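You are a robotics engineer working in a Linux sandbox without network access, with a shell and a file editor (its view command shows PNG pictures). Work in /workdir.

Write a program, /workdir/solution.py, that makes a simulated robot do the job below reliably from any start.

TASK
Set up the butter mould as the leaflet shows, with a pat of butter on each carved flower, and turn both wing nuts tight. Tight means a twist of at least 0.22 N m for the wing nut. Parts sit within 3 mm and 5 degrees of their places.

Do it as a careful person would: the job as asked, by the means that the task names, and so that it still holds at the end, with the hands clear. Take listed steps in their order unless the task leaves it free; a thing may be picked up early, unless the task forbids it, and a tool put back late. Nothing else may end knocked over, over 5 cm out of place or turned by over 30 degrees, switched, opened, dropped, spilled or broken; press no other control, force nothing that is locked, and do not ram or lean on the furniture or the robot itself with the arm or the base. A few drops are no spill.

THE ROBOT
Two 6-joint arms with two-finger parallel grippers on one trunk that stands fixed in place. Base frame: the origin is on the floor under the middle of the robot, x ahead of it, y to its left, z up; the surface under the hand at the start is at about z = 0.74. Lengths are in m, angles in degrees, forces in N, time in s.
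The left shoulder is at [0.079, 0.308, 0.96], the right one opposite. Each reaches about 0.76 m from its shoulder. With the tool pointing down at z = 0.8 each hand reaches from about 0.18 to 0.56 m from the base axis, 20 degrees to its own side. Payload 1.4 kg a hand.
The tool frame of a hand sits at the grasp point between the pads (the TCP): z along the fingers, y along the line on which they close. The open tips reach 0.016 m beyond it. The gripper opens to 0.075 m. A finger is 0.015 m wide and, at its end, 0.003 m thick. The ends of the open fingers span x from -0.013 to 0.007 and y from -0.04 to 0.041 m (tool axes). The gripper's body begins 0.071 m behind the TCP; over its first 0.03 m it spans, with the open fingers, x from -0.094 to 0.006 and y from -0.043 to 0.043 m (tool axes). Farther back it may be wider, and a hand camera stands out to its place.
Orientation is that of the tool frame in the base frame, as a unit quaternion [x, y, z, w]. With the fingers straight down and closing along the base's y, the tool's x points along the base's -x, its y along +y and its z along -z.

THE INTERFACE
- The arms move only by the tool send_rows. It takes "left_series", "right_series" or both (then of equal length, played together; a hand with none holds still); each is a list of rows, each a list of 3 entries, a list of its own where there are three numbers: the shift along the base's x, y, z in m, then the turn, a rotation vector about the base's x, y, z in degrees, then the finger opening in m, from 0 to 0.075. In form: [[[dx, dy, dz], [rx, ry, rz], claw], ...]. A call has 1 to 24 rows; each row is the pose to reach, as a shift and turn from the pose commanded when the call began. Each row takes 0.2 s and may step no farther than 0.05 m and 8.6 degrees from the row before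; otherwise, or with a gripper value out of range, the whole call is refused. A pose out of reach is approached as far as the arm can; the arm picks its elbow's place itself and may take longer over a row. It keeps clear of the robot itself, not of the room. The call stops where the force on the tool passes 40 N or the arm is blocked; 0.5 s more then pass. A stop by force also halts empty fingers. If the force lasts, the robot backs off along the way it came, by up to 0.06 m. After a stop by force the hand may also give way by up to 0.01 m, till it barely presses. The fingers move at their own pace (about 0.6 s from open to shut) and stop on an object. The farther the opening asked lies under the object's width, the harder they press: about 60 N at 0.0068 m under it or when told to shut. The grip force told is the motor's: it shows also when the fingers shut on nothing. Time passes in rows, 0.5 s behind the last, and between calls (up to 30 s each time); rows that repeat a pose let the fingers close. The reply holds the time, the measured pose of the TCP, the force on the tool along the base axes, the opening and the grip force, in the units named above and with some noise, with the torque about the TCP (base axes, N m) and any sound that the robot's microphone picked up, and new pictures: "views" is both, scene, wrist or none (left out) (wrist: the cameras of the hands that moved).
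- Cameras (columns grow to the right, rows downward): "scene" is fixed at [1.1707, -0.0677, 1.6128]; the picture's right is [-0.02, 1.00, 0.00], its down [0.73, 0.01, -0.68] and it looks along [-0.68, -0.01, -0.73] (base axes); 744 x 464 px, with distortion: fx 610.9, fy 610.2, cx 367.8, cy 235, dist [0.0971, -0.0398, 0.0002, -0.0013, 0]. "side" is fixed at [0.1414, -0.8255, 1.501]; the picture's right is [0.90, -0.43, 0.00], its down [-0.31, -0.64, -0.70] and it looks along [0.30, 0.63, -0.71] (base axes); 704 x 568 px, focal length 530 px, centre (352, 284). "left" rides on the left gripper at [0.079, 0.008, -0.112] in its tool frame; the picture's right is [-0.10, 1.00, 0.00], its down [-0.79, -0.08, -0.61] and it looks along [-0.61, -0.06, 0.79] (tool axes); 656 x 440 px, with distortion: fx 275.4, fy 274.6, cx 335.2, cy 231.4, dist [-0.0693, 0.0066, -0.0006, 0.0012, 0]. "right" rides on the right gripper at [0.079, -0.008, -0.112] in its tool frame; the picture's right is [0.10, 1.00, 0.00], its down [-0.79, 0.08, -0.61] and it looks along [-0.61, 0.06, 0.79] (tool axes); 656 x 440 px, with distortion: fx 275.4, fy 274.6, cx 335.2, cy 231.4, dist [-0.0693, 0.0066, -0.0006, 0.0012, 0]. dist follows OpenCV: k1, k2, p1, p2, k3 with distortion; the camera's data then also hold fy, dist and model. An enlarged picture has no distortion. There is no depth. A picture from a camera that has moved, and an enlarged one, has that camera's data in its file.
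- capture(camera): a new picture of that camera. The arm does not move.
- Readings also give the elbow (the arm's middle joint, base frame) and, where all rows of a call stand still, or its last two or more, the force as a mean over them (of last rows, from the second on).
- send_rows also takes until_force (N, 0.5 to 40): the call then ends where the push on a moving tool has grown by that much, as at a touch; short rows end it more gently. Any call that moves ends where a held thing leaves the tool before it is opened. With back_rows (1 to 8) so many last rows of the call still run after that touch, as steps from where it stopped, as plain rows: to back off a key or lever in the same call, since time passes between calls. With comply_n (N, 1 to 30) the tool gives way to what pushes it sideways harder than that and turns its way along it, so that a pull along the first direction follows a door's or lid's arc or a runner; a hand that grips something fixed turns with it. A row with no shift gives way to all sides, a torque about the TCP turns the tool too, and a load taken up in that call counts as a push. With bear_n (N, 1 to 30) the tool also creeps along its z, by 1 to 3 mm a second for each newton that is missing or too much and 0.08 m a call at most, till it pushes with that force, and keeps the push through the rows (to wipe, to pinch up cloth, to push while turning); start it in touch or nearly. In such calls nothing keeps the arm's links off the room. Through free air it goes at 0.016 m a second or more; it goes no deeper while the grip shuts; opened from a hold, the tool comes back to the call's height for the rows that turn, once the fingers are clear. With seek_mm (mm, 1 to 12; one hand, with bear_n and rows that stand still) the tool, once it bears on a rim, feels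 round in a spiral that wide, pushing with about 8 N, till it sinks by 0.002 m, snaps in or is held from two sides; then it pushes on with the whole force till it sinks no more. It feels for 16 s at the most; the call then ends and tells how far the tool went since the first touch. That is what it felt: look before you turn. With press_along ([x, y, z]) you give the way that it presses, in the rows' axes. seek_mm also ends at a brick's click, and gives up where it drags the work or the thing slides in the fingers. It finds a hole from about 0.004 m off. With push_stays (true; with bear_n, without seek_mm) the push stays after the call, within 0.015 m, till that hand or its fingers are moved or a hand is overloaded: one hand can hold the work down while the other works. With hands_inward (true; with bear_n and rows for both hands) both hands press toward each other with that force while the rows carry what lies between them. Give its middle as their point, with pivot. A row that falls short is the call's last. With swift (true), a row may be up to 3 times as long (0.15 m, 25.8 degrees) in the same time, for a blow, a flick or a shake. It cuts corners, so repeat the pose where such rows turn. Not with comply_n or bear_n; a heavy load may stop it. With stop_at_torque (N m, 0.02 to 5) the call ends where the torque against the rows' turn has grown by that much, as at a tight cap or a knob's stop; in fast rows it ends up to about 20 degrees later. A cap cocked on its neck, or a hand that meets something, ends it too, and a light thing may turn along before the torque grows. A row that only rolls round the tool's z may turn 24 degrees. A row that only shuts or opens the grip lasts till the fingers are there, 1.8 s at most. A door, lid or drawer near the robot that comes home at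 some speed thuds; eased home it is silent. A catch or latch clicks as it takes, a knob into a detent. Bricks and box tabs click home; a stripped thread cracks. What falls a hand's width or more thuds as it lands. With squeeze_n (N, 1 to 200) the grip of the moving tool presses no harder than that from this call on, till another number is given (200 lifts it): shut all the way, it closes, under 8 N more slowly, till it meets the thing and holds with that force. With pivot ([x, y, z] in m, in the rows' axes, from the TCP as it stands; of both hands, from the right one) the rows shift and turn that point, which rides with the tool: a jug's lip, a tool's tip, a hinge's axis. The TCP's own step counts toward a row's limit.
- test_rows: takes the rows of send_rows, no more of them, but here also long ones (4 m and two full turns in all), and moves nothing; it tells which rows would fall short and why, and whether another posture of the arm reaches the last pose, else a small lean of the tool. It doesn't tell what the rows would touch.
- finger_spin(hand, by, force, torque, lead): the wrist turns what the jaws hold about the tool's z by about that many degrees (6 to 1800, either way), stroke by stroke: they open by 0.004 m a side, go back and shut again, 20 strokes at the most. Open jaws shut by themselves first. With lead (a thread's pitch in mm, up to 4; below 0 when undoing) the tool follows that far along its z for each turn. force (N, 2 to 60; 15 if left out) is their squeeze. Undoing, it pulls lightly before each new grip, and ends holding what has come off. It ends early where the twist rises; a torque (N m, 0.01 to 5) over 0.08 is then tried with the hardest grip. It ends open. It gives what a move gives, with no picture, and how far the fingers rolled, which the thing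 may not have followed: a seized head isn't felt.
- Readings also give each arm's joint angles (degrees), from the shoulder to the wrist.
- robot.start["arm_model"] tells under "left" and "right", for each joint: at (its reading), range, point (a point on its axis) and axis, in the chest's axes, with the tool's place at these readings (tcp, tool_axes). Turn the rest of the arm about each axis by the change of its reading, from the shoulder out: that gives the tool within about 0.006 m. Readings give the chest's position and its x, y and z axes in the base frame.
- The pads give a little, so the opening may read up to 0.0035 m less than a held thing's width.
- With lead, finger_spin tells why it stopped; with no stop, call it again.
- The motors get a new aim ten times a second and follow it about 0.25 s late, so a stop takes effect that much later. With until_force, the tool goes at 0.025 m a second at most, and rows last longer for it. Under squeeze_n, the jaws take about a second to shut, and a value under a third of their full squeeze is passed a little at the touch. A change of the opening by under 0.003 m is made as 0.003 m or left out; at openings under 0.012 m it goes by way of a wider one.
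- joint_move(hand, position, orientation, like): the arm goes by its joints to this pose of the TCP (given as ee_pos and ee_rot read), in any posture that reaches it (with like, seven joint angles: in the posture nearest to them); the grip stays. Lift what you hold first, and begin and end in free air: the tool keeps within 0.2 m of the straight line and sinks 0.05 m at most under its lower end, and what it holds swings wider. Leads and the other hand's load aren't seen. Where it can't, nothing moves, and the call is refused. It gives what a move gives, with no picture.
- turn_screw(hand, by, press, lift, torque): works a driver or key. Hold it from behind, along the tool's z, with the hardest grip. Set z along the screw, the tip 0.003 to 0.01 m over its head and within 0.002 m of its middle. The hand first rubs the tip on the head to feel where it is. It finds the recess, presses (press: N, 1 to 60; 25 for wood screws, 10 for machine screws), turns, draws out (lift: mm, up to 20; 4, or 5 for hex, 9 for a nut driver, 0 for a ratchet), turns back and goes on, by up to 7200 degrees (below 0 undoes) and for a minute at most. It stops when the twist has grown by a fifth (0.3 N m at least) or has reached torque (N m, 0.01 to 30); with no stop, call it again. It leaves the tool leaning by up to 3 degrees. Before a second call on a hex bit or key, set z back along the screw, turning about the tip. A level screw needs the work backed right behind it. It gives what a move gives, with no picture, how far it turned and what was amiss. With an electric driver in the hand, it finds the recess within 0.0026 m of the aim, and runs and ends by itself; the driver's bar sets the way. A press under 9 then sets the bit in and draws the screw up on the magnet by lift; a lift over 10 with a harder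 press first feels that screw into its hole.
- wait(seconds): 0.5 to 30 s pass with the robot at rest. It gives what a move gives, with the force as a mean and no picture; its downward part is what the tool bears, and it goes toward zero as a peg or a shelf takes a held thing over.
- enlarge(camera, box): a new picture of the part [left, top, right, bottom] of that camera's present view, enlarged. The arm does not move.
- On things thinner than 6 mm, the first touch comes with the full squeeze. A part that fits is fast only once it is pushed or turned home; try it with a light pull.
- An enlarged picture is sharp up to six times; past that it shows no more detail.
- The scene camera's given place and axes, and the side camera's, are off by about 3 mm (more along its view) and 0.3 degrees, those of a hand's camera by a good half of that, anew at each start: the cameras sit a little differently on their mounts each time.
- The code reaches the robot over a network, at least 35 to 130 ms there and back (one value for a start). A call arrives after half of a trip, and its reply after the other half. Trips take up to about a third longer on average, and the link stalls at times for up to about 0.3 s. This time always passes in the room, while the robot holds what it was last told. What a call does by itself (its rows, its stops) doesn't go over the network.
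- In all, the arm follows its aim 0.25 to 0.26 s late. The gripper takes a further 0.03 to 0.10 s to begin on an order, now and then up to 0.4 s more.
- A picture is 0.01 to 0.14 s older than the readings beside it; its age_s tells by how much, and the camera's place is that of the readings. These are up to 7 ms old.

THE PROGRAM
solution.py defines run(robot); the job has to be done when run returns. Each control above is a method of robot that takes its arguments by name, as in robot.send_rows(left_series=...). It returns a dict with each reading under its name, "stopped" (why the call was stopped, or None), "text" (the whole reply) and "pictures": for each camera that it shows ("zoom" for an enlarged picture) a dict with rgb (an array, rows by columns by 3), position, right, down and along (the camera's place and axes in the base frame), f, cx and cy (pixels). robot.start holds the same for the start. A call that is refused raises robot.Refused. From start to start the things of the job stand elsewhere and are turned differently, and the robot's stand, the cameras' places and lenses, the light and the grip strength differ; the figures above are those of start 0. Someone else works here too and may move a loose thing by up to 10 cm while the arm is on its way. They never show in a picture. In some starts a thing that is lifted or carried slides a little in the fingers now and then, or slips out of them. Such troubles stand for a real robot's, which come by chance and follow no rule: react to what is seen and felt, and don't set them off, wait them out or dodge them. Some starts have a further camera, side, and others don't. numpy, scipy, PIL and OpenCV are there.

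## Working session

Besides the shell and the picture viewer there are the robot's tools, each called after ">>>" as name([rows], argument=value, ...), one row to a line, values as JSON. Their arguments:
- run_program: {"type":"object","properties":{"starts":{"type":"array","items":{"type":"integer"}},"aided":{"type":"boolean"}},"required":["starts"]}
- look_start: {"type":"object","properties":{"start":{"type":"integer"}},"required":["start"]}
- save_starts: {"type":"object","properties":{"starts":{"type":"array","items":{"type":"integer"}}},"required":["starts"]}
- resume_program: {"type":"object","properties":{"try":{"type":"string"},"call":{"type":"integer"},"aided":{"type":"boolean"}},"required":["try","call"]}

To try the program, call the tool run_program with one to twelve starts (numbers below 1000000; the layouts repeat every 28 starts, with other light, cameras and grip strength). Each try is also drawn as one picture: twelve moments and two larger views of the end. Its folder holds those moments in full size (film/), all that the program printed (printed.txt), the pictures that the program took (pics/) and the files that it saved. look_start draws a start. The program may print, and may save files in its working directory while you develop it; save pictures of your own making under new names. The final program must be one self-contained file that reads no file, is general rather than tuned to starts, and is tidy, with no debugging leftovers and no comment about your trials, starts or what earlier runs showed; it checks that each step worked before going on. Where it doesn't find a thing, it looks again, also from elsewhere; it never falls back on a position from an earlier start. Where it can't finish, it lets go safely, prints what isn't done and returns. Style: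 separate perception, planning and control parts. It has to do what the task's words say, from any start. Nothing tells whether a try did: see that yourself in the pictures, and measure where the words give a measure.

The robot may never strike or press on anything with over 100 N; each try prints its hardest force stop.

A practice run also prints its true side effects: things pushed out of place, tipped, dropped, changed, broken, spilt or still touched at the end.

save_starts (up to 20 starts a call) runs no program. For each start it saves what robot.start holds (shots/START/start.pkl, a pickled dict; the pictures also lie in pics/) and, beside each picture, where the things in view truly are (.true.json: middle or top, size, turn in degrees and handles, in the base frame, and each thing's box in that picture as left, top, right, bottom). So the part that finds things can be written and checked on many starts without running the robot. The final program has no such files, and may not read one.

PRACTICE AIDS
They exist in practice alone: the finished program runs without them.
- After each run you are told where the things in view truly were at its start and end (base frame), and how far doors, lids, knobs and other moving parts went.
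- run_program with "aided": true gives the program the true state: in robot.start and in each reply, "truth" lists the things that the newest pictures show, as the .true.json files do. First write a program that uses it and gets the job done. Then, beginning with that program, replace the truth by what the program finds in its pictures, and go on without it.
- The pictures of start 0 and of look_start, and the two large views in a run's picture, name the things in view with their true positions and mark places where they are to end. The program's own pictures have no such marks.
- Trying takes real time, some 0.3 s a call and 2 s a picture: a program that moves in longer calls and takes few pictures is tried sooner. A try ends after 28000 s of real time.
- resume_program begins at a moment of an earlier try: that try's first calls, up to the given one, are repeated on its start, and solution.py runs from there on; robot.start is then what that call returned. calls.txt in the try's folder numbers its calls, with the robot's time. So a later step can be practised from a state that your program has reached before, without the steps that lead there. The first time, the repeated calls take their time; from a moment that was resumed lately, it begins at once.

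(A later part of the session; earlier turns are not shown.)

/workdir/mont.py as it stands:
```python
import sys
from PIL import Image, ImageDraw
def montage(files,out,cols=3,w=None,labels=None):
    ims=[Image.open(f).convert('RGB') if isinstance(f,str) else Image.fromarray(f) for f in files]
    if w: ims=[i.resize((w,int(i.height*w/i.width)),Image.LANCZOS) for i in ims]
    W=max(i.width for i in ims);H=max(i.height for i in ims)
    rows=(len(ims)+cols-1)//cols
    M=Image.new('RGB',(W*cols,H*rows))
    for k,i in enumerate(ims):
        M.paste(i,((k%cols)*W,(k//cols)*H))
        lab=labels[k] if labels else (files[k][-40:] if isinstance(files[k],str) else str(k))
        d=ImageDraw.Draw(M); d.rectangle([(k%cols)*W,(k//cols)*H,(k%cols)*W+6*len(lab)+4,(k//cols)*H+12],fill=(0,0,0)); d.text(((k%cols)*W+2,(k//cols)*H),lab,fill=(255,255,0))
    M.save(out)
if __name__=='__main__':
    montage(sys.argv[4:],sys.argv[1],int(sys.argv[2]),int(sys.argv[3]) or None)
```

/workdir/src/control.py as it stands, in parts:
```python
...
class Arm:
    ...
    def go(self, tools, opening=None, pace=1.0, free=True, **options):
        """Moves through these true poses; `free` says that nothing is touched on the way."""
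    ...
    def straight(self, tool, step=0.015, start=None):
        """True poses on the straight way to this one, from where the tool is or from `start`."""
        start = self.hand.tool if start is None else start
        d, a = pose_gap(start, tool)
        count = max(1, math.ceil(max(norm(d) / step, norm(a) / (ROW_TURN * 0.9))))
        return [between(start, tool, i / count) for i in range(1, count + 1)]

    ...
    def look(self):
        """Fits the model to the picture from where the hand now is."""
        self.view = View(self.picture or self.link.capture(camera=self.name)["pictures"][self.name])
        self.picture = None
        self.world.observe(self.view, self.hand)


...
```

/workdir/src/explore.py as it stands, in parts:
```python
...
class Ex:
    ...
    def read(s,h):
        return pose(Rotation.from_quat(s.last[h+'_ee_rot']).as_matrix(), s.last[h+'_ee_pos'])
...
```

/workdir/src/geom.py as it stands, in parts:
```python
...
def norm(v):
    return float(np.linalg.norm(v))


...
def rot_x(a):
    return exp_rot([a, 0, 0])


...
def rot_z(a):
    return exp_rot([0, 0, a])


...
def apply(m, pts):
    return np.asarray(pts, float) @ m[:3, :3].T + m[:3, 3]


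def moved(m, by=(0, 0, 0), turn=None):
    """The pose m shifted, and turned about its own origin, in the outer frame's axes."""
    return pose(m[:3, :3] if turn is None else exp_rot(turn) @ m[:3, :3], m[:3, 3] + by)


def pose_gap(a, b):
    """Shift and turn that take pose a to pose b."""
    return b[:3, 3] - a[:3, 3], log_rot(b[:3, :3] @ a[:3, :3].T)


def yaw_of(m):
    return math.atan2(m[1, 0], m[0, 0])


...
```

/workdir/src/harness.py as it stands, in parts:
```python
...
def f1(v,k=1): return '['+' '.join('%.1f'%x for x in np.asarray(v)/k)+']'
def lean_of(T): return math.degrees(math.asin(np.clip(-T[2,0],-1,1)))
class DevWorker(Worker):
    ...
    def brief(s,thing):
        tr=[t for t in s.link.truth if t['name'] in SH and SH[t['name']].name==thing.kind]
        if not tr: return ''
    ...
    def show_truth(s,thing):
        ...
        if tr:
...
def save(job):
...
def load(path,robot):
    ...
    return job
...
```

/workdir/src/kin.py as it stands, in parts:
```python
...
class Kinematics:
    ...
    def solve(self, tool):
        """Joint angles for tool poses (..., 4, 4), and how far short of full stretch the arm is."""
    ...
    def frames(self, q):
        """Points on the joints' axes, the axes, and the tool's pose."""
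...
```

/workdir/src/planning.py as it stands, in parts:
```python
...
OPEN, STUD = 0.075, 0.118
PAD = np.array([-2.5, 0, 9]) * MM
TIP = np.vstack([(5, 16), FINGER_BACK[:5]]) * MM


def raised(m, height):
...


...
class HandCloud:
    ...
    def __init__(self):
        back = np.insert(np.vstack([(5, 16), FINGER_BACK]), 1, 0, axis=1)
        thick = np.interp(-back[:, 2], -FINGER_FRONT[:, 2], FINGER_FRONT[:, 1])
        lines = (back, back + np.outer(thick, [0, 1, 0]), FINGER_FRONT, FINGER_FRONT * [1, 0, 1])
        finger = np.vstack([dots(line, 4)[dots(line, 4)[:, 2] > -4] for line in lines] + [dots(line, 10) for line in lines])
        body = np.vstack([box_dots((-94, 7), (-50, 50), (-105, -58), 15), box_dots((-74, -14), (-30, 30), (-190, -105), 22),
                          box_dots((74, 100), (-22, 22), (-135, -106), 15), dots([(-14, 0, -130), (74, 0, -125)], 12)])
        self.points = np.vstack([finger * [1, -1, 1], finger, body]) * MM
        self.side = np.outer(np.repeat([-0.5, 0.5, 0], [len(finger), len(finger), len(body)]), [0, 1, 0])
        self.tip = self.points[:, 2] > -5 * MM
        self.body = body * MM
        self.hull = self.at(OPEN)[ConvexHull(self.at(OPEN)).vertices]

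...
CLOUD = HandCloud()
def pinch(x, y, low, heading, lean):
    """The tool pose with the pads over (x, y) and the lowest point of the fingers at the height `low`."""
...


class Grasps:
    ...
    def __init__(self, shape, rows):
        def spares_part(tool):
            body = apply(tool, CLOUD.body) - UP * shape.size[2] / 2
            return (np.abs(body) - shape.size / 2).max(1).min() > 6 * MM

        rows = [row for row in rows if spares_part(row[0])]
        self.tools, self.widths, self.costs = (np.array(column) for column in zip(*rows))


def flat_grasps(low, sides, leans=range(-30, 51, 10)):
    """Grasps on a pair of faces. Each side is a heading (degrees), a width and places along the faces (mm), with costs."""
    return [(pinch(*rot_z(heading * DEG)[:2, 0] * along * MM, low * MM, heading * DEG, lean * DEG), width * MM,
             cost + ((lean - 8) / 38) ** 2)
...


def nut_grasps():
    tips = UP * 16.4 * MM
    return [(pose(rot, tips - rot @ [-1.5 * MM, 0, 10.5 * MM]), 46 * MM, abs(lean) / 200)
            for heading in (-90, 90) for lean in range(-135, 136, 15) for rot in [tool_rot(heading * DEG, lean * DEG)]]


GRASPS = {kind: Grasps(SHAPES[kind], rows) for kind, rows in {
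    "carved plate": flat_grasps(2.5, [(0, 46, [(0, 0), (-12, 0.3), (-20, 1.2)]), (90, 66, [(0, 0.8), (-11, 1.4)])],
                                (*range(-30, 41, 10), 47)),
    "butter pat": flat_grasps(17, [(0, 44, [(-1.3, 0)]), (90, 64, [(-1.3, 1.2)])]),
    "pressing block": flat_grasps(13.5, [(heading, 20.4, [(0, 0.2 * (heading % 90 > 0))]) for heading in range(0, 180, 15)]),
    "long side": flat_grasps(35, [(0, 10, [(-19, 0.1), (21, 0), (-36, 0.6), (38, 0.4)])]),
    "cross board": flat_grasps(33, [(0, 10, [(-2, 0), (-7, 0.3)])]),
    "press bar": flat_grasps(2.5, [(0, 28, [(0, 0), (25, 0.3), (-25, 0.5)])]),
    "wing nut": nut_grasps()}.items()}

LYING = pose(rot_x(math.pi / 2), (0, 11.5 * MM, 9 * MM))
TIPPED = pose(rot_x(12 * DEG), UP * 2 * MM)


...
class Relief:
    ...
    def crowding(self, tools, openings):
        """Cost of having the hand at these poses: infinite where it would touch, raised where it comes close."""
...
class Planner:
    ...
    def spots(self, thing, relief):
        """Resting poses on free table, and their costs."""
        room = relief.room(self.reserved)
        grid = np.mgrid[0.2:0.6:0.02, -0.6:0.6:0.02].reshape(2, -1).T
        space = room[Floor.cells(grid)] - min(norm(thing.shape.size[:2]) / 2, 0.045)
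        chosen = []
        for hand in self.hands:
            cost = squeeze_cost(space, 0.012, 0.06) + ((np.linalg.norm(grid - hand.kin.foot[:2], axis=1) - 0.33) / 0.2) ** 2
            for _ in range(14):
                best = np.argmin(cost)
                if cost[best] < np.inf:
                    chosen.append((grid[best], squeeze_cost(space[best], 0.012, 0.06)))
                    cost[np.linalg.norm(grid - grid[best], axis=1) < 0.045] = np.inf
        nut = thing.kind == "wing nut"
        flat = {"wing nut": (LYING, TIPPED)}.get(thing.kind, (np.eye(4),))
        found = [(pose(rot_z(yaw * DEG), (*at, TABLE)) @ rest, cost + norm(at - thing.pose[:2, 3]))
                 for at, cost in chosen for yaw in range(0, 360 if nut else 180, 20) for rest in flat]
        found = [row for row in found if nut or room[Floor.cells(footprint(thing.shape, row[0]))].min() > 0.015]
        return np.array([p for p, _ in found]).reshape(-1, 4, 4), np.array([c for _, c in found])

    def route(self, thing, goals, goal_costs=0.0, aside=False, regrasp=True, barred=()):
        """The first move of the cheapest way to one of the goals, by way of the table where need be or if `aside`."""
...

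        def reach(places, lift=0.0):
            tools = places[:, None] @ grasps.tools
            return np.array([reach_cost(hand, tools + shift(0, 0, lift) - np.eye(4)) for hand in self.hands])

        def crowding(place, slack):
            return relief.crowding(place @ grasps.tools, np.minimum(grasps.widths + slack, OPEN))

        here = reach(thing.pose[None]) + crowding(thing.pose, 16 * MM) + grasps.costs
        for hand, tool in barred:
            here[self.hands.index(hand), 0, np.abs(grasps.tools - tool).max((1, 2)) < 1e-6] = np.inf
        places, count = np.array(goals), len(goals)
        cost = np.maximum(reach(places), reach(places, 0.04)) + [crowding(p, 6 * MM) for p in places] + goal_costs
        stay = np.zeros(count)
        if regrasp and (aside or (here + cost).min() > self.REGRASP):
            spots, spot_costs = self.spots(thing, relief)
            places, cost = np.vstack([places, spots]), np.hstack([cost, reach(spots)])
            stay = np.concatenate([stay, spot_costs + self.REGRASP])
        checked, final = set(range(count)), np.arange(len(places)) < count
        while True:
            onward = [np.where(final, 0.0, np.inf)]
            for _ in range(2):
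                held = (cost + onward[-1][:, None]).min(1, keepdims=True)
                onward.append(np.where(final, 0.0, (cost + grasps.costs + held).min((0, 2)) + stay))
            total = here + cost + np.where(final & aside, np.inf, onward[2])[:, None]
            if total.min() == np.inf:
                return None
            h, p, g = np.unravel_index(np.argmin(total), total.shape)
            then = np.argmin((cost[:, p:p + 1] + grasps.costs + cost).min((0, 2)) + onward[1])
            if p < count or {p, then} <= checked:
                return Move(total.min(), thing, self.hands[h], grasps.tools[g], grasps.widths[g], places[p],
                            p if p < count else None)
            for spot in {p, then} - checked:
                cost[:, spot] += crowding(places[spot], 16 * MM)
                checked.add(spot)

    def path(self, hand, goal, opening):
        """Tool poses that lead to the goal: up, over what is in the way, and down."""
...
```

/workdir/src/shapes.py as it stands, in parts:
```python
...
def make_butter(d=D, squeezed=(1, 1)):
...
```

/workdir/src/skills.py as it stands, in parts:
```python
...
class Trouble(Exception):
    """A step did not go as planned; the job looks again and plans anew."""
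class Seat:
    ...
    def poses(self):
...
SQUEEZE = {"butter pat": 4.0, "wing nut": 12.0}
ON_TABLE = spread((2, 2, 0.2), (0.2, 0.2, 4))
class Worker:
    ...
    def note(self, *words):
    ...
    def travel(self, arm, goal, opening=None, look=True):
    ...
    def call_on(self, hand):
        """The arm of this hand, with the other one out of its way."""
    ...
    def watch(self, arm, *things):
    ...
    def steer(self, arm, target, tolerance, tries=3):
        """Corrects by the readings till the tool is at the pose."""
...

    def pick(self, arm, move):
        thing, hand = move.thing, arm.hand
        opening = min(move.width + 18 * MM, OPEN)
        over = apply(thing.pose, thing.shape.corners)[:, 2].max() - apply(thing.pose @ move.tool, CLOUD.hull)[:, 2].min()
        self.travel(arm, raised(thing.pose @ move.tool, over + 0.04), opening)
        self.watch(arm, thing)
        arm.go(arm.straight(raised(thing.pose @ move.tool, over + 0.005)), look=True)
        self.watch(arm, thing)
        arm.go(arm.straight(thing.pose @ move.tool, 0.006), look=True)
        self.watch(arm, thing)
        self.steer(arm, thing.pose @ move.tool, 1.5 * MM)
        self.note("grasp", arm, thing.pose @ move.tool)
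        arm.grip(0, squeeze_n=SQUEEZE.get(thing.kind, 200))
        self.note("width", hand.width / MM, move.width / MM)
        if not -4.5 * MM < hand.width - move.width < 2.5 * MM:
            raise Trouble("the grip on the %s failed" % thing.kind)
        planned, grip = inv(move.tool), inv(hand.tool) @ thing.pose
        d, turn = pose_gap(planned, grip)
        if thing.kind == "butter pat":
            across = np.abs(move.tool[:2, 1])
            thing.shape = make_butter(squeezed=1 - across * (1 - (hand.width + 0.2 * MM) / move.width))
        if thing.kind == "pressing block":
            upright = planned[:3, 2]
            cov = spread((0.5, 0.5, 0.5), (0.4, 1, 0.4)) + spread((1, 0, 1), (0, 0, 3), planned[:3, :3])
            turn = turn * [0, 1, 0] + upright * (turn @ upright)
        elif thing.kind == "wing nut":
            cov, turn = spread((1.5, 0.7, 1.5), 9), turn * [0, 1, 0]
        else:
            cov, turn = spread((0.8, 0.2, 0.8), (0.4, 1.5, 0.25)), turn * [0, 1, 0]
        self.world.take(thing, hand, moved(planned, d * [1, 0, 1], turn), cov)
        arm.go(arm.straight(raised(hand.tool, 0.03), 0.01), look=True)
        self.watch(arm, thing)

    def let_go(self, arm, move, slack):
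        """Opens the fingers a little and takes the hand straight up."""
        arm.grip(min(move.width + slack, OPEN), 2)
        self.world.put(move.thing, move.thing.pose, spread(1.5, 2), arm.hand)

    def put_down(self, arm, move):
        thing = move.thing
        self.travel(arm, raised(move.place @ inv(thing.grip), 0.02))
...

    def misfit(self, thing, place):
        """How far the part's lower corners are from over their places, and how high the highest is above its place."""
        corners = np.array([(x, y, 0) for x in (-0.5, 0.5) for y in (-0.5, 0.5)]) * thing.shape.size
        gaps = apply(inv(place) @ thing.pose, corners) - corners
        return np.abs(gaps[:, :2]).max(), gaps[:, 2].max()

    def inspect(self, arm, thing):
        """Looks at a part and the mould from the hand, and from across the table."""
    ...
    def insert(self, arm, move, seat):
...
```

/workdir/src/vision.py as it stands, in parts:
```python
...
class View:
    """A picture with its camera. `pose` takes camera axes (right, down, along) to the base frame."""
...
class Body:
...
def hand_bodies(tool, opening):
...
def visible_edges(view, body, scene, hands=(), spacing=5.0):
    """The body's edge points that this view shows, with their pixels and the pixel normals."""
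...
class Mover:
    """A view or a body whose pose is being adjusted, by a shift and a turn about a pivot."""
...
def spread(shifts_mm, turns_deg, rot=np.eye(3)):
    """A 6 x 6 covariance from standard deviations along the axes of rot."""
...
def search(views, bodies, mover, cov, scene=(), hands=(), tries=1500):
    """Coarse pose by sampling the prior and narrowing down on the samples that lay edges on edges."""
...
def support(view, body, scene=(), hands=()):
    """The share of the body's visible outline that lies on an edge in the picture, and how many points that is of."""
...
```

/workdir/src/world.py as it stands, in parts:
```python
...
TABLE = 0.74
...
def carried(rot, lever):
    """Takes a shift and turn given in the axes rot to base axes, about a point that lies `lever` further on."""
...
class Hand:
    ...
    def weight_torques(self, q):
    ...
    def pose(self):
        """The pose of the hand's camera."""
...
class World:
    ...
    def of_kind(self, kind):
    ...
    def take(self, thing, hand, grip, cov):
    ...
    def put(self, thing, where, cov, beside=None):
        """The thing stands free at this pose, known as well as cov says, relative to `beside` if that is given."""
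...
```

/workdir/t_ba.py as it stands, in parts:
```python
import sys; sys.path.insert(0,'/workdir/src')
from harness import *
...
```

```bash
cd /workdir; python - <<'EOF'
p='src/planning.py'; s=open(p).read()
s=s.replace('''PAD = np.array([-2.5, 0, 9]) * MM
TIP = np.vstack([(5, 16), FINGER_BACK[:5]]) * MM
''','''PAD = np.array([-1, 0, 9]) * MM
TIP = np.array([(6.5, 16.4), (-7.5, 16.4), (-13, 8), (-17, 3)]) * MM
''')
s=s.replace('''        back = np.insert(np.vstack([(5, 16), FINGER_BACK]), 1, 0, axis=1)''','''        back = np.insert(np.vstack([TIP / MM, FINGER_BACK[5:]]), 1, 0, axis=1)''')
s=s.replace("[(0, 44, [(-1.3, 0)]), (90, 64, [(-1.3, 1.2)])]","[(0, 44, [(0, 0)]), (90, 64, [(0, 1.2)])]")
s=s.replace('flat_grasps(2.5, [(0, 46','flat_grasps(1.5, [(0, 46').replace('flat_grasps(2.5, [(0, 28','flat_grasps(2, [(0, 28').replace('flat_grasps(13.5,','flat_grasps(13,')
a=s.index('def nut_grasps'); b=s.index('GRASPS = {')
s=s[:a]+'''def nut_grasps():
    """By the tips of the wings when it lies, and from above when it stands."""
    return [(inv(LYING) @ pinch(0, -WING_TIP, 0, heading * DEG, lean * DEG), 46 * MM, 0.4 * (lean == -30))
            for heading in (-90, 90) for lean in (-30, -20, -10, 0, 15, 30, 40, 48)] + [
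        (pinch(0, 0, 8 * MM, heading * DEG, 0), 46 * MM, 0.0) for heading in (-90, 90)]


def lies(place):
    return np.abs(place[..., 2, 2]) < 0.7


def at_rest(place):
    """The pose in which a part that is let go about there rests on the table; a lying nut is taken as level."""
    if not lies(place):
        return pose(rot_z(yaw_of(place)), (*place[:2, 3], TABLE))
    return pose(rot_z(math.atan2(place[0, 2], -place[1, 2])), (*place[:2, 3], TABLE)) @ LYING


'''+s[b:]
s=s.replace('''LYING = pose(rot_x(math.pi / 2), (0, 11.5 * MM, 9 * MM))
TIPPED = pose(rot_x(12 * DEG), UP * 2 * MM)
''','')
s=s.replace('''PAD = np''','''WING_TIP = 16.4 * MM
LYING = pose(rot_x(math.pi / 2), UP * 9 * MM)
NUT_RESTS = [(LYING, 1.0)] + [(pose(rot_x(a * DEG), UP * 9 * MM * math.sin(a * DEG)), a / 40) for a in (0, 12, 26)]
PAD = np''')
s=s.replace('''        self.tools, self.widths, self.costs = (np.array(column) for column in zip(*rows))
''','''        self.tools, self.widths, self.costs = (np.array(column) for column in zip(*rows))
        self.for_lying = (shape.name == "wing nut") & (self.tools[:, 2, 2] > -0.999)

    def costs_at(self, places):
        return np.where(self.for_lying == lies(places)[:, None], self.costs, np.inf)
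''')
s=s.replace('''        flat = {"wing nut": (LYING, TIPPED)}.get(thing.kind, (np.eye(4),))
        found = [(pose(rot_z(yaw * DEG), (*at, TABLE)) @ rest, cost + norm(at - thing.pose[:2, 3]))
                 for at, cost in chosen for yaw in range(0, 360 if nut else 180, 20) for rest in flat]
''','''        found = [(pose(rot_z(yaw * DEG), (*at, TABLE)) @ rest, cost + extra + norm(at - thing.pose[:2, 3]))
                 for at, cost in chosen for yaw in range(0, 360 if nut else 180, 20)
                 for rest, extra in (NUT_RESTS if nut else [(np.eye(4), 0)])]
''')
s=s.replace('''        here = reach(thing.pose[None]) + crowding(thing.pose, 16 * MM) + grasps.costs
''','''        start = stance(thing)
        here = reach(start[None]) + crowding(start, 16 * MM) + grasps.costs_at(start[None])
''')
s=s.replace('''        while True:
            onward''','''        picking = grasps.costs_at(places)
        while True:
            onward''')
s=s.replace("(cost + grasps.costs + held)","(cost + picking + held)").replace("(cost[:, p:p + 1] + grasps.costs + cost)","(cost[:, p:p + 1] + picking[p] + cost)")
s=s.replace('''GRASPS = {''','''def stance(thing):
    """The pose of a part that its grasps refer to."""
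    return at_rest(thing.pose) if thing.kind == "wing nut" else thing.pose


GRASPS = {''')
open(p,'w').write(s)
p='src/skills.py'; s=open(p).read()
a=s.index('    def pick(self'); b=s.index('    def misfit')
s=s[:a]+'''    def pick(self, arm, move):
        thing, hand = move.thing, arm.hand

        def tool(height):
            return raised(stance(thing) @ move.tool, height)

        over = apply(thing.pose, thing.shape.corners)[:, 2].max() - apply(tool(0), CLOUD.hull)[:, 2].min()
        self.travel(arm, tool(over + 0.04), min(move.width + 18 * MM, OPEN))
        self.watch(arm, thing)
        arm.go(arm.straight(tool(over + 0.005)), look=True)
        self.watch(arm, thing)
        touching = bool(lies(thing.pose))
        arm.go(arm.straight(tool(-1.5 * MM * touching), 0.006), free=not touching, look=True)
        self.watch(arm, thing)
        self.steer(arm, tool(0), (4 if touching else 1.5) * MM)
        self.note("grasp", arm, tool(0))
        arm.grip(0, squeeze_n=SQUEEZE.get(thing.kind, 200))
        self.note("width", hand.width / MM, move.width / MM)
        if not -4.5 * MM < hand.width - move.width < 2.5 * MM:
            raise Trouble("the grip on the %s failed" % thing.kind)
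        planned, grip = inv(move.tool), inv(hand.tool) @ thing.pose
        d, turn = pose_gap(planned, grip)
        grip, cov = moved(planned, d * [1, 0, 1], turn * [0, 1, 0]), spread((0.8, 0.2, 0.8), (0.4, 1.5, 0.25))
        if thing.kind == "butter pat":
            across = np.abs(move.tool[:2, 1])
            thing.shape = make_butter(squeezed=1 - across * (1 - (hand.width + 0.2 * MM) / move.width))
        elif thing.kind == "pressing block":
            grip = moved(grip, turn=planned[:3, 2] * (turn @ planned[:3, 2]))
            cov = cov + spread(0, (0, 0, 3), planned[:3, :3])
        elif thing.kind == "wing nut":
            grip = inv(hand.tool) @ thing.pose
            grip = moved(grip, -apply(grip, UP * WING_TIP) * [0, 1, 0])
            about_tips = carried(np.eye(3), -grip[:3, 2] * WING_TIP)
            cov = about_tips @ spread((1, 0.3, 1), (4, 7, 4)) @ about_tips.T
        self.world.take(thing, hand, grip, cov)
        arm.go(arm.straight(raised(hand.tool, 0.03), 0.01), look=True)
        self.watch(arm, thing)

    def let_go(self, arm, move, slack):
        """Opens the fingers a little and takes the hand straight up."""
        arm.grip(min(move.width + slack, OPEN), 2)
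        self.world.put(move.thing, move.thing.pose, spread(1.5, 2), arm.hand)

    def put_down(self, arm, move):
        thing = move.thing

        def tool(height):
            planned = move.place @ (move.tool if thing.kind == "wing nut" else inv(thing.grip))
            lowest = apply(planned @ thing.grip, thing.shape.corners)[:, 2].min()
            return raised(planned, TABLE + height - lowest)

        self.travel(arm, tool(0.02))
        self.watch(arm, thing)
        arm.go(arm.straight(tool(-1.5 * MM), 0.005), free=False)
        self.note("tilt", math.degrees(math.acos(thing.pose[2, 2])))
        self.let_go(arm, move, 0.016)
        self.world.put(thing, at_rest(thing.pose), ON_TABLE)
        arm.go(arm.straight(raised(arm.hand.tool, 0.05)), look=True)
        self.watch(arm, thing)

'''+s[b:]
open(p,'w').write(s)
EOF
cat > solution.py <<'EOF'
import sys; sys.path.insert(0,'/workdir/src')
from harness import *
import harness
def run(robot):
    job=load('/workdir/runs/021_start3/ck/245.pkl',robot); W=job.worker; w=job.world
    harness.CHEAT=False
    seat=job.steps[6][0]
    for t in w.of_kind('wing nut'): w.put(t,at_rest(t.pose),spread((2,.2,2),(.2,5,12),at_rest(t.pose)[:3,:3]))
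    for k in range(4):
        t0=time.time()
        moves=[job.route(t,[seat],W.base.pose) for t in w.of_kind(seat.kind) if not t.base]
        move=min((m for m in moves if m),key=lambda m:m.cost); W.note('move',move); print('pick lean',lean_of(stance(move.thing)@move.tool),time.time()-t0)
        arm=W.call_on(move.hand); W.pick(arm,move); thing=move.thing
        print('grip vs plan',f1(pose_gap(inv(move.tool),thing.grip)[1],DEG),W.brief(thing))
        if move.goal is None: W.put_down(arm,move); W.show_truth(thing); save(job); continue
        local=seat.poses()[move.goal]
        W.travel(arm,W.base.pose@raised(local,.02)@inv(thing.grip)); W.inspect(arm,thing); job.move=move; save(job); break
EOF
```

```text
(no output)
```

>>> resume_program(try="021_start3", call=245, aided=true)

```text
start 3: the program crashed; ended at 577 s after 18 calls; force stops 0; side effects: bm nut1 is still touched; picture: runs/027_start3/film.png
truly, at the start (base frame, m): mould base middle [0.481, -0.015, 0.8], turned -87.0 degrees; long side middle [0.375, 0.405, 0.776], turned -9.0 degrees; long side middle [0.367, 0.355, 0.776], turned -9.0 degrees; cross board middle [0.36, 0.306, 0.773], turned -9.0 degrees; cross board middle [0.352, 0.256, 0.773], turned -9.0 degrees; cross board middle [0.345, 0.207, 0.773], turned -9.0 degrees; carved plate middle [0.542, 0.42, 0.746], turned -51.0 degrees; butter pat middle [0.366, -0.286, 0.762], turned -1.0 degrees; pressing block middle [0.528, 0.28, 0.756], turned -10.0 degrees; carved plate middle [0.518, -0.24, 0.746], turned 33.0 degrees; butter pat middle [0.365, -0.372, 0.762], turned -1.0 degrees; pressing block middle [0.595, -0.492, 0.756], turned -109.0 degrees; press bar middle [0.259, -0.282, 0.747], turned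 -98.0 degrees; wing nut middle [0.358, 0.015, 0.749], turned 55.0 degrees; wing nut middle [0.284, 0.021, 0.749], turned -166.0 degrees; board stand middle [0.36, 0.306, 0.75], turned -99.0 degrees
truly, at the end (base frame, m): mould base middle [0.374, -0.015, 0.8], turned -81.0 degrees; long side middle [0.345, -0.02, 0.786], turned -81.0 degrees; long side middle [0.403, -0.01, 0.786], turned -81.0 degrees; cross board middle [0.374, -0.015, 0.789], turned 9.0 degrees; cross board middle [0.361, 0.062, 0.789], turned 9.0 degrees; cross board middle [0.387, -0.092, 0.789], turned 9.0 degrees; pressing block middle [0.367, 0.023, 0.82], turned -81.0 degrees; pressing block middle [0.381, -0.053, 0.82], turned -81.0 degrees; press bar middle [0.375, -0.015, 0.844], turned -81.0 degrees; wing nut middle [0.497, -0.363, 0.749], turned -159.0 degrees; wing nut middle [0.53, 0.083, 0.753], turned 159.0 degrees; leaflet middle [0.7, -0.006, 0.873], turned -89.0 degrees; little fir middle [0.33, -0.64, 0.767], turned -90.0 degrees; butter slate middle [0.365, -0.329, 0.744], turned -91.0 degrees; board stand middle [0.36, 0.306, 0.75], turned -99.0 degrees; red candle middle [0.46, -0.6, 0.781], turned -90.0 degrees
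[245 528s] === move wing nut right cost 4.1 lean 54 w 46 [488.6 -454.4 749.0] -> [540.0 80.0 743.9] None
pick lean -9.999999999999982 0.4019582271575928
[249 540s] grasp miss [1.0 -0.9 3.4] [-0.1 -0.5 0.1]
[250 542s] width 44.2 46.0
grip vs plan [17.6 -0.9 2.6] T z22 t90
[254 554s] tilt 25.82
    truth [0.538, 0.079, 0.751] 161.0 0 [0.74, 0.763] est [537.7 81.8 751.4] 161.2
CHECKPOINT 256 37s real
[256 557s] === move wing nut left cost 1.2 lean 0 w 46 [537.7 81.8 739.9] -> [354.6 102.5 860.1] 2
pick lean 7.016709298534876e-15 0.1449108123779297
[259 568s] look l wing  0.16/88 | bad: ['base', 'cross', 'wing ', 'board']
[260 570s] look l wing  0.28/104 | bad: ['wing ']
[262 572s] grasp miss [-0.9 0.8 -0.8] [-0.2 -0.0 0.1]
[263 577s] width 0.0 46.0
Traceback (most recent call last):
  File "solution.py", line 13, in run
    arm=W.call_on(move.hand); W.pick(arm,move); thing=move.thing
                              ~~~~~~^^^^^^^^^^
  File "/workdir/src/skills.py", line 102, in pick
    raise Trouble("the grip on the %s failed" % thing.kind)
skills.Trouble: the grip on the wing nut failed
```

```bash
cd /workdir; python mont.py v/a.png 2 900 runs/027_start3/ov/256.jpg runs/027_start3/ov/259.jpg runs/027_start3/ov/260.jpg runs/027_start3/ov/261.jpg; python - <<'EOF'
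import sys; sys.path.insert(0,'src')
from harness import *
L=pickle.load(open('runs/027_start3/look.pkl','rb'))
for l in L[-4:]:
    print(l['n'],l['arm'],np.round(l['q']/DEG),f1(pose_gap(l['before'],l['tool'])[0],MM),f1(pose_gap(l['before'],l['tool'])[1],DEG),[(k[:4],round(s[0],2),int(s[1])) for k,p,s,h in l['things'] if s[1]>0])
EOF
```

```text
256 right [ 31.  70.  30.  47.  42. -45.] [-0.7 -0.4 0.6] [0.0 -0.3 0.1] [('base', 0.96, 131), ('cros', 0.94, 42), ('pres', 0.99, 56), ('wing', 0.97, 101), ('boar', 0.91, 105)]
258 left [-21.  71.  14.  92.  -2. -88.] [-10.1 0.6 -10.3] [1.2 2.8 0.4] [('base', 0.99, 114), ('long', 0.96, 29), ('cros', 0.92, 36), ('wing', 0.95, 81), ('boar', 0.9, 138)]
259 left [-21.  69.  22.  83.  -2. -87.] [0.0 -0.0 0.0] [-0.0 0.0 -0.0] [('base', 0.22, 102), ('cros', 0.12, 18), ('wing', 0.16, 88), ('boar', 0.37, 109)]
260 left [-20.  72.  25.  80.  -2. -87.] [5.6 -2.7 5.7] [0.1 -1.4 -0.7] [('base', 1.0, 94), ('cros', 0.08, 6), ('wing', 0.28, 104), ('boar', 0.9, 86)]Traceback (most recent call last):
  File "/workdir/mont.py", line 15, in <module>
    montage(sys.argv[4:],sys.argv[1],int(sys.argv[2]),int(sys.argv[3]) or None)
    ~~~~~~~^^^^^^^^^^^^^^^^^^^^^^^^^^^^^^^^^^^^^^^^^^^^^^^^^^^^^^^^^^^^^^^^^^^^
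  File "/workdir/mont.py", line 4, in montage
    ims=[Image.open(f).convert('RGB') if isinstance(f,str) else Image.fromarray(f) for f in files]
         ~~~~~~~~~~^^^
    fp = builtins.open(filename, "rb")
FileNotFoundError: [Errno 2] No such file or directory: 'runs/027_start3/ov/261.jpg'
```

View /workdir/v/a.png

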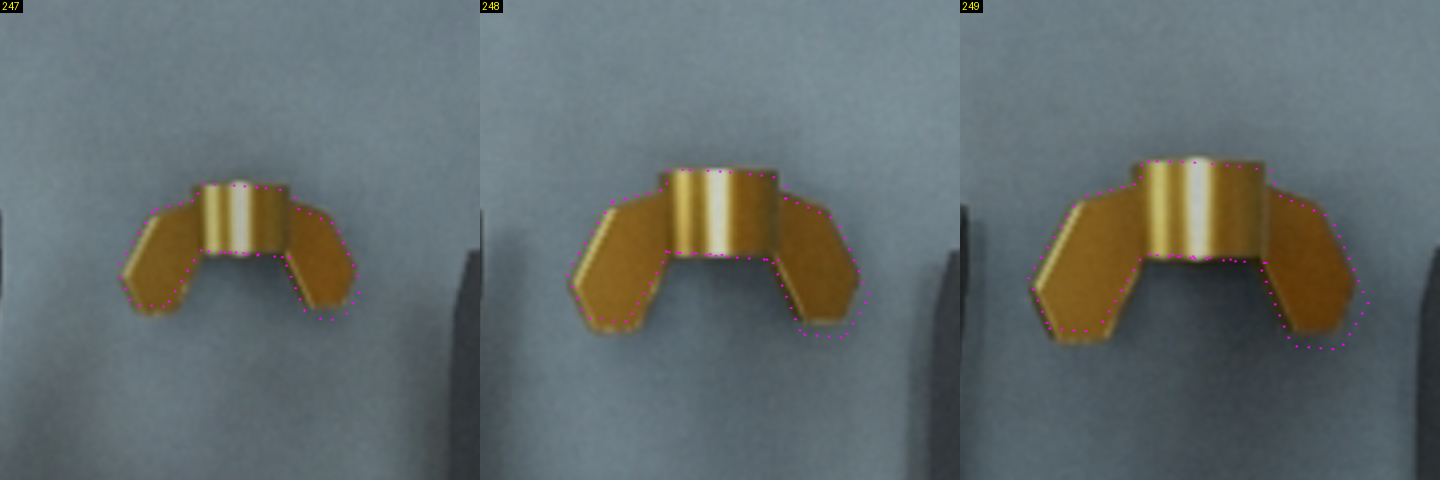

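```bash
cd /workdir; cat > t_jerr.py <<'EOF'
import sys; sys.path.insert(0,'src')
from harness import *
np.set_printoptions(precision=1,suppress=True,linewidth=200)
job=pickle.load(open('runs/021_start3/ck/245.pkl','rb'))
for name in ('left','right'):
    H=job.world.hands[name]; print(name)
    rows=[]
    for R in ('011','014','021','026','027'):
        for l in pickle.load(open('runs/%s_start3/look.pkl'%R,'rb')):
            if l['arm']==name and l['pts']>250:
                rows.append((R,l))
    last=None
    for R,l in rows:
        tool=l['cam']@inv(H.mount) if 'cam' in l else l['tool']
        e=(H.kin.solve(tool)[0]-H.kin.solve(l['reading'])[0])/DEG
        if last is None or np.abs(l['q']-last).max()>8*DEG or R=='027': print(R,l['n'],np.round(l['q']/DEG).astype(int),e,np.round(H.weight_torques(l['q']),2).tolist(),int(l['pts'])); last=l['q']
EOF
python t_jerr.py
```

```text
left
011 26 [-26  31  69  57  -4   8] [ 0.6  2.5 -3.4  4.2  1.5 -3.6] [9.63, 5.42, 0.55, 0.02] 730
011 37 [-36   7 103  46   1  -2] [ 1.3  1.9 -1.7  3.   1.5 -3.1] [6.22, 5.27, 0.6, -0.01] 810
011 40 [ 13  56  46  71 -10  67] [-0.3  3.3 -5.9  5.5  1.2 -4.9] [11.77, 5.04, 0.18, 0.05] 697
011 45 [-43  36  81  52  -7  42] [ 1.   2.  -2.6  4.3  2.6 -3.2] [9.49, 4.69, 0.27, 0.04] 285
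011 71 [16 20 94 54 -6 27] [-0.4  2.1 -2.5  3.4  0.9 -5. ] [7.57, 4.83, 0.3, 0.03] 808
011 77 [-51  41  64  64  -6  35] [ 1.   2.2 -2.6  4.1  2.4 -3.3] [10.42, 5.05, 0.26, 0.03] 338
014 71 [16 19 94 54 -6 27] [-0.5  2.1 -2.4  3.3  0.8 -4.9] [7.55, 4.84, 0.3, 0.03] 803
014 79 [-51  41  63  66  -6  35] [ 1.   2.2 -2.6  4.   2.3 -3.2] [10.44, 5.07, 0.26, 0.03] 324
014 85 [-52  43  67  57  -8  33] [ 1.2  1.9 -2.2  4.   2.5 -3. ] [10.52, 4.95, 0.31, 0.04] 428
014 97 [-52  41  60  68  -7  33] [ 1.   2.  -2.   3.5  2.7 -3.3] [10.53, 5.14, 0.28, 0.04] 518
014 98 [ 9 16 99 52 -5 20] [-0.3  2.  -2.3  3.2  0.9 -4.6] [7.05, 4.84, 0.34, 0.03] 775
014 103 [-45  50  47  73  -7  41] [ 0.8  2.3 -3.2  4.3  2.3 -3.4] [11.39, 5.16, 0.25, 0.03] 447
014 108 [-45  51  53  64  -9  39] [ 0.8  2.2 -3.3  4.6  2.5 -3.3] [11.44, 5.1, 0.29, 0.05] 364
014 120 [-46  49  45  74  -8  39] [ 1.   2.9 -4.1  4.7  2.4 -3.1] [11.38, 5.21, 0.27, 0.04] 552
014 121 [  0  10 108  48  -4  13] [ 0.   1.9 -2.   2.8  1.1 -4.3] [6.09, 4.71, 0.34, 0.02] 987
014 127 [-45  39  58  76   6 -49] [ 0.7  1.9 -2.3  3.3  2.2 -3.4] [10.22, 5.12, 0.2, -0.02] 1109
014 131 [-45  41  64  66   6 -50] [ 0.8  1.8 -2.3  3.4  2.2 -3.3] [10.37, 4.98, 0.21, -0.02] 1180
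014 137 [ -8   9 109  49  -2   4] [ 0.2  1.9 -2.1  2.9  1.4 -4.1] [5.96, 4.68, 0.32, 0.01] 815
014 138 [ -9  13 113  41  -2   4] [ 0.4  1.7 -2.2  3.2  1.3 -4. ] [6.15, 4.28, 0.31, 0.01] 805
014 143 [-39  25  80  66   5 -43] [ 0.7  1.7 -1.9  3.   2.1 -3.4] [8.42, 5.01, 0.22, -0.02] 1044
014 147 [-38  28  87  55   5 -43] [ 1.   1.7 -1.9  3.1  2.  -3.3] [8.51, 4.75, 0.25, -0.02] 1078
014 152 [-19   1 119  37   2  -6] [ 0.6  1.9 -1.7  2.6  1.4 -3.6] [4.98, 4.83, 0.56, -0.01] 945
014 153 [-19   7 123  28   2  -6] [ 0.9  1.6 -1.6  2.8  1.4 -3.4] [5.31, 4.37, 0.55, -0.01] 943
014 157 [-53  54  30  84  15 -57] [ 0.8  2.9 -3.9  4.   2.2 -3.2] [11.8, 5.22, 0.29, -0.09] 860
014 158 [-53  52  38  78  14 -57] [ 0.7  2.5 -3.1  3.6  2.1 -3.2] [11.64, 5.26, 0.31, -0.08] 885
014 162 [-53  53  47  68  15 -57] [ 1.   2.1 -2.5  3.3  2.2 -3. ] [11.71, 5.2, 0.32, -0.09] 965
021 202 [-43  32  75  62  -8  42] [ 1.   2.1 -2.2  3.7  2.3 -3.3] [9.36, 5.0, 0.27, 0.04] 456
021 231 [-69  60  43  37 -21  27] [ 1.2  2.2 -2.1  4.9  1.6 -2.3] [12.8, 5.74, 0.92, 0.11] 337
021 233 [-69  65  45  29 -21  26] [ 1.3  1.9 -1.6  4.6  1.5 -2.2] [13.01, 5.61, 0.96, 0.11] 270
021 242 [-38  21  95  29 -29  38] [ 1.   1.4 -1.4  4.1  1.9 -2.9] [8.17, 5.25, 0.82, 0.16] 255
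026 246 [-22  62  28  97  -2  25] [ 0.5  4.8 -8.7  6.3  1.8 -4. ] [11.94, 4.75, -0.2, 0.0] 633
026 250 [-18  60  40  91   1  25] [ 0.3  3.3 -6.1  5.2  1.7 -4.1] [11.66, 4.58, -0.3, -0.02] 579
026 252 [-15  76  26  95   5  23] [ 0.2  4.3 -8.7  6.6  1.4 -4.2] [12.31, 4.39, -0.45, -0.04] 320
026 254 [-14  61  50  76   2  25] [ 0.3  2.4 -4.8  4.7  1.6 -4.1] [11.58, 4.43, -0.2, -0.03] 332
026 257 [-12  51  68  59  -2  27] [ 0.2  1.8 -3.3  4.2  1.6 -4.1] [10.72, 4.4, 0.04, 0.0] 350
026 260 [-10  39  88  36  -8  29] [ 0.1  1.3 -2.4  3.7  1.7 -4.2] [9.48, 4.34, 0.4, 0.04] 382
026 263 [ -6  32 106  13 -16  29] [ 0.2  1.1 -2.   3.7  1.3 -4.1] [8.39, 4.05, 0.72, 0.09] 388
026 266 [ -3  30 122 -17 -25  28] [ 0.   0.8 -1.6  3.5  1.6 -4.4] [7.47, 3.35, 1.02, 0.12] 442
026 269 [-14  73  23  96   4  22] [ 0.4  4.6 -7.6  6.4  1.6 -4.2] [12.38, 4.58, -0.34, -0.04] 333
026 271 [-13  66  32  92   2  24] [ 0.4  3.8 -7.1  5.6  1.4 -4. ] [12.06, 4.62, -0.28, -0.02] 422
026 272 [-15  76  25  94   5  24] [ 0.5  4.4 -8.9  6.8  1.5 -4.2] [12.34, 4.42, -0.43, -0.05] 286
026 273 [-14  61  50  75   2  26] [ 0.2  2.6 -5.   4.7  1.5 -4.2] [11.54, 4.44, -0.18, -0.03] 337
026 275 [-12  51  68  60  -2  27] [ 0.3  1.7 -3.3  4.2  1.5 -4. ] [10.7, 4.4, 0.04, -0.0] 393
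026 277 [-10  39  89  36  -8  28] [ 0.2  1.4 -2.4  3.9  1.6 -4.2] [9.43, 4.32, 0.41, 0.04] 390
026 279 [ -6  32 106  13 -15  30] [ 0.1  1.1 -2.1  3.8  1.6 -4.2] [8.36, 4.07, 0.72, 0.09] 385
026 281 [ -2  30 121 -16 -25  28] [ 0.   0.7 -1.7  3.8  1.6 -4.4] [7.49, 3.37, 1.02, 0.12] 440
027 258 [-21  71  14  92  -2 -88] [ 0.3  2.8 -1.9  4.3  2.2 -4.1] [12.72, 4.99, 0.05, 0.04] 400
right
011 2 [ 52  44  69  68  -3 -93] [-0.7 -1.1  2.3 -2.1  2.5 -0.6] [10.16, 4.52, -0.03, 0.04] 737
011 14 [-10  48  62  68  -4  59] [-1.4 -0.9  1.4 -1.6  3.5 -1.7] [10.77, 4.68, 0.03, 0.01] 349
011 16 [ 64  54  54  84 -13 -38] [-0.5 -0.9  2.4 -2.4  2.9 -0.5] [11.01, 4.38, -0.32, 0.1] 378
011 22 [-31  48  73  59  12 100] [-1.5 -0.9  1.4 -1.9  3.4 -1.7] [10.33, 4.22, 0.0, -0.11] 356
011 28 [22 35 65 61 -4  2] [-0.9 -1.5  2.3 -1.8  3.  -1. ] [9.99, 5.35, 0.47, 0.03] 634
011 38 [28 16 93 54 -2 -2] [-0.9 -1.5  1.8 -1.5  2.9 -1.1] [7.35, 5.14, 0.44, 0.01] 927
011 57 [  9  50  57  65   1 -24] [-1.1 -1.4  2.6 -2.3  3.2 -1.2] [11.2, 4.93, 0.19, -0.0] 339
011 63 [ 40  38  77  61   6 -59] [-0.7 -1.3  2.3 -2.   2.6 -0.9] [9.6, 4.56, 0.09, -0.02] 332
014 167 [  4  17 105  49  -5   5] [-1.3 -2.   1.9 -1.6  3.2 -1.3] [6.79, 4.42, 0.22, 0.03] 672
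014 168 [  4  22 108  40  -5   5] [-1.6 -1.9  1.9 -1.6  3.2 -1.4] [7.04, 3.98, 0.21, 0.03] 688
014 172 [ 49  44  53  79   3 -50] [-0.5 -1.4  2.7 -2.2  2.5 -0.6] [10.67, 5.0, 0.09, -0.01] 494
014 179 [-11  18 103  49  -1 -11] [-1.7 -1.8  1.6 -1.3  3.4 -1.4] [6.97, 4.43, 0.21, 0.01] 404
014 180 [-11  23 107  41  -2 -11] [-1.8 -1.6  1.3 -1.   3.3 -1.5] [7.2, 3.96, 0.19, 0.02] 391
014 186 [ 40  34  70  73   4 -59] [-0.6 -1.4  2.3 -1.9  2.6 -0.6] [9.41, 4.86, 0.06, -0.01] 471
021 167 [  4  17 105  49  -4   5] [-1.3 -1.9  1.8 -1.4  3.2 -1.3] [6.82, 4.42, 0.22, 0.03] 670
021 168 [  4  22 108  40  -5   5] [-1.5 -1.9  2.  -1.7  3.2 -1.3] [7.06, 3.97, 0.21, 0.03] 665
021 172 [ 49  43  55  76   4 -50] [-0.6 -1.3  2.7 -2.1  2.5 -0.7] [10.62, 5.0, 0.11, -0.01] 514
021 181 [-12  18 104  49  -1 -11] [-1.6 -1.7  1.5 -1.2  3.4 -1.5] [6.94, 4.42, 0.22, 0.01] 401
021 182 [-11  23 107  41  -1 -11] [-1.8 -1.5  1.3 -1.   3.4 -1.5] [7.2, 3.97, 0.2, 0.01] 426
021 186 [ 40  34  72  71   5 -59] [-0.5 -1.5  2.3 -1.9  2.7 -0.7] [9.38, 4.84, 0.07, -0.01] 503
021 219 [ 42  20  96  41 -18  30] [-0.5 -1.3  1.7 -1.3  2.8 -0.7] [7.8, 5.02, 0.57, 0.11] 798
021 226 [ 42  23 100  32 -19  30] [-0.4 -1.3  1.9 -1.5  2.7 -0.6] [7.95, 4.79, 0.62, 0.11] 902
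021 228 [ 42  18  94  43 -19  30] [-0.5 -1.2  1.7 -1.3  2.8 -0.6] [7.73, 5.22, 0.62, 0.11] 861
027 248 [-29  49  72  60   7 101] [-1.6 -1.3  1.4 -1.8  3.5 -1.2] [10.41, 4.29, 0.01, -0.07] 254
027 249 [-29  51  72  56   6 101] [-1.7 -1.4  1.5 -1.9  3.6 -1.3] [10.49, 4.13, 0.01, -0.07] 255
027 253 [ 31  71  35  39  42 -44] [-0.7 -1.5  3.4 -1.8  2.7 -1.5] [13.28, 5.57, 0.8, -0.22] 298
027 256 [ 31  70  30  47  42 -45] [-0.8 -2.   4.3 -2.5  2.6 -1.6] [13.31, 5.63, 0.76, -0.23] 437
```

```bash
cd /workdir; cat > t_jerr2.py <<'EOF'
import sys; sys.path.insert(0,'src')
from harness import *
np.set_printoptions(precision=1,suppress=True,linewidth=200)
job=pickle.load(open('runs/027_start3/ck/256.pkl','rb')); H=job.world.hands['left']
sc=[Body(SHAPES[t.kind],t.pose) for t in job.world.things]
for R,ns in (('027',(258,259,260)),('026',(246,250,252,254,257,260)),('014',(157,158,162)),('011',(40,))):
  L={l['n']:l for l in pickle.load(open('runs/%s_start3/look.pkl'%R,'rb'))}
  for n in ns:
    l=L[n]; r=pickle.load(open('runs/%s_start3/rec/%03d.pkl'%(R,n),'rb'))[2]; v=View(r['pictures']['left']); v.pose=l['tool']@H.mount
    if R=='027':
        m=Mover(v,l['tool'][:3,3]); hb=hand_bodies(l['tool'],l['width']); bs=[b for b in sc if len(visible_edges(v,b,sc,hb)['pixel'])>10]
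        search([v],bs,m,spread(8,1.5),sc,hb,tries=6000); fit([v],bs,[m],spread(8,1.5),sc,hb); print([round(support(v,b,sc,hb)[0],2) for b in bs],end=' ')
    tool=v.pose@inv(H.mount); d,t=pose_gap(l['reading'],tool); Rz=rot_z(-l['q'][0])
    dm,tm=pose_gap(l['reading'],H.kin.frames(l['q'])[2])
    print(R,n,np.round(l['q']/DEG).astype(int),'err',f1(Rz@d,MM),f1(Rz@t,DEG),'model-reading',f1(Rz@dm,MM),f1(Rz@tm,DEG),r['pictures']['left']['age_s'] if 'age_s' in r['pictures']['left'] else '')
print(H.error[:6]/DEG,H.error[6:10]/DEG,H.error[10:16]/DEG,H.error[16:22]/DEG,H.error[22:25]/MM)
EOF
python t_jerr2.py
```

```text
[0.98, 0.95, 0.93, 0.95, 0.89] 027 258 [-21  71  14  92  -2 -88] err [-14.5 9.4 -18.3] [2.2 5.4 4.4] model-reading [-0.2 0.4 -0.7] [0.1 0.0 -0.0] 0.027
[0.94, 0.93, 0.34, 0.9] 027 259 [-21  69  22  83  -2 -87] err [3.3 9.5 0.2] [2.6 0.7 4.0] model-reading [0.3 0.3 0.1] [-0.0 -0.0 -0.1] 0.027
[0.97, 0.92, 0.91] 027 260 [-20  72  25  80  -2 -87] err [-2.0 9.2 -4.5] [2.0 2.6 4.4] model-reading [-0.2 -0.3 -0.4] [0.0 0.0 -0.0] 0.029
026 246 [-22  62  28  97  -2  25] err [-2.4 6.0 0.7] [2.3 2.6 4.2] model-reading [-0.1 -0.2 -0.4] [-0.0 0.1 0.0] 0.033
026 250 [-18  60  40  91   1  25] err [-1.9 4.1 3.1] [2.5 2.3 3.9] model-reading [-0.2 -0.3 -0.1] [-0.0 0.1 -0.1] 0.056
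026 252 [-15  76  26  95   5  23] err [-2.0 2.9 5.1] [2.6 1.8 3.8] model-reading [0.3 -0.2 0.0] [-0.0 -0.0 0.1] 0.03
026 254 [-14  61  50  76   2  25] err [-2.2 3.6 3.4] [2.1 2.1 4.1] model-reading [-0.0 -0.2 0.0] [0.1 0.0 -0.1] 0.04
026 257 [-12  51  68  59  -2  27] err [-4.4 3.4 1.7] [1.5 2.7 4.4] model-reading [-0.1 -0.4 -0.3] [0.0 0.1 0.0] 0.041
026 260 [-10  39  88  36  -8  29] err [-5.5 2.8 -1.4] [0.5 3.2 4.6] model-reading [-0.3 0.1 -0.5] [0.1 0.0 0.1] 0.04
014 157 [-53  54  30  84  15 -57] err [-3.9 12.0 -7.4] [1.6 2.2 4.3] model-reading [-0.3 0.1 -0.8] [-0.0 0.1 0.0] 0.045
014 158 [-53  52  38  78  14 -57] err [-4.1 11.4 -7.4] [1.5 2.2 4.2] model-reading [0.2 0.1 0.0] [-0.0 -0.1 0.1] 0.034
014 162 [-53  53  47  68  15 -57] err [-5.2 13.9 -7.2] [1.6 2.2 4.3] model-reading [-0.1 0.0 -0.1] [0.1 0.0 -0.0] 0.024
011 40 [ 13  56  46  71 -10  67] err [-5.6 -0.5 -1.9] [0.7 3.7 4.6] model-reading [0.5 0.1 0.3] [0.0 -0.2 -0.0] 0.049
[ 0.1  0.7 -2.6  2.4  2.1 -3.7] [ 0.1  0.2  0.8 -0. ] [-1.2 -0.8  0.4  0.5  0.5 -0. ] [-0.4  0.8  0.1 -0.2  0.2  0.1] [-2.  -0.8 -2.6]
```

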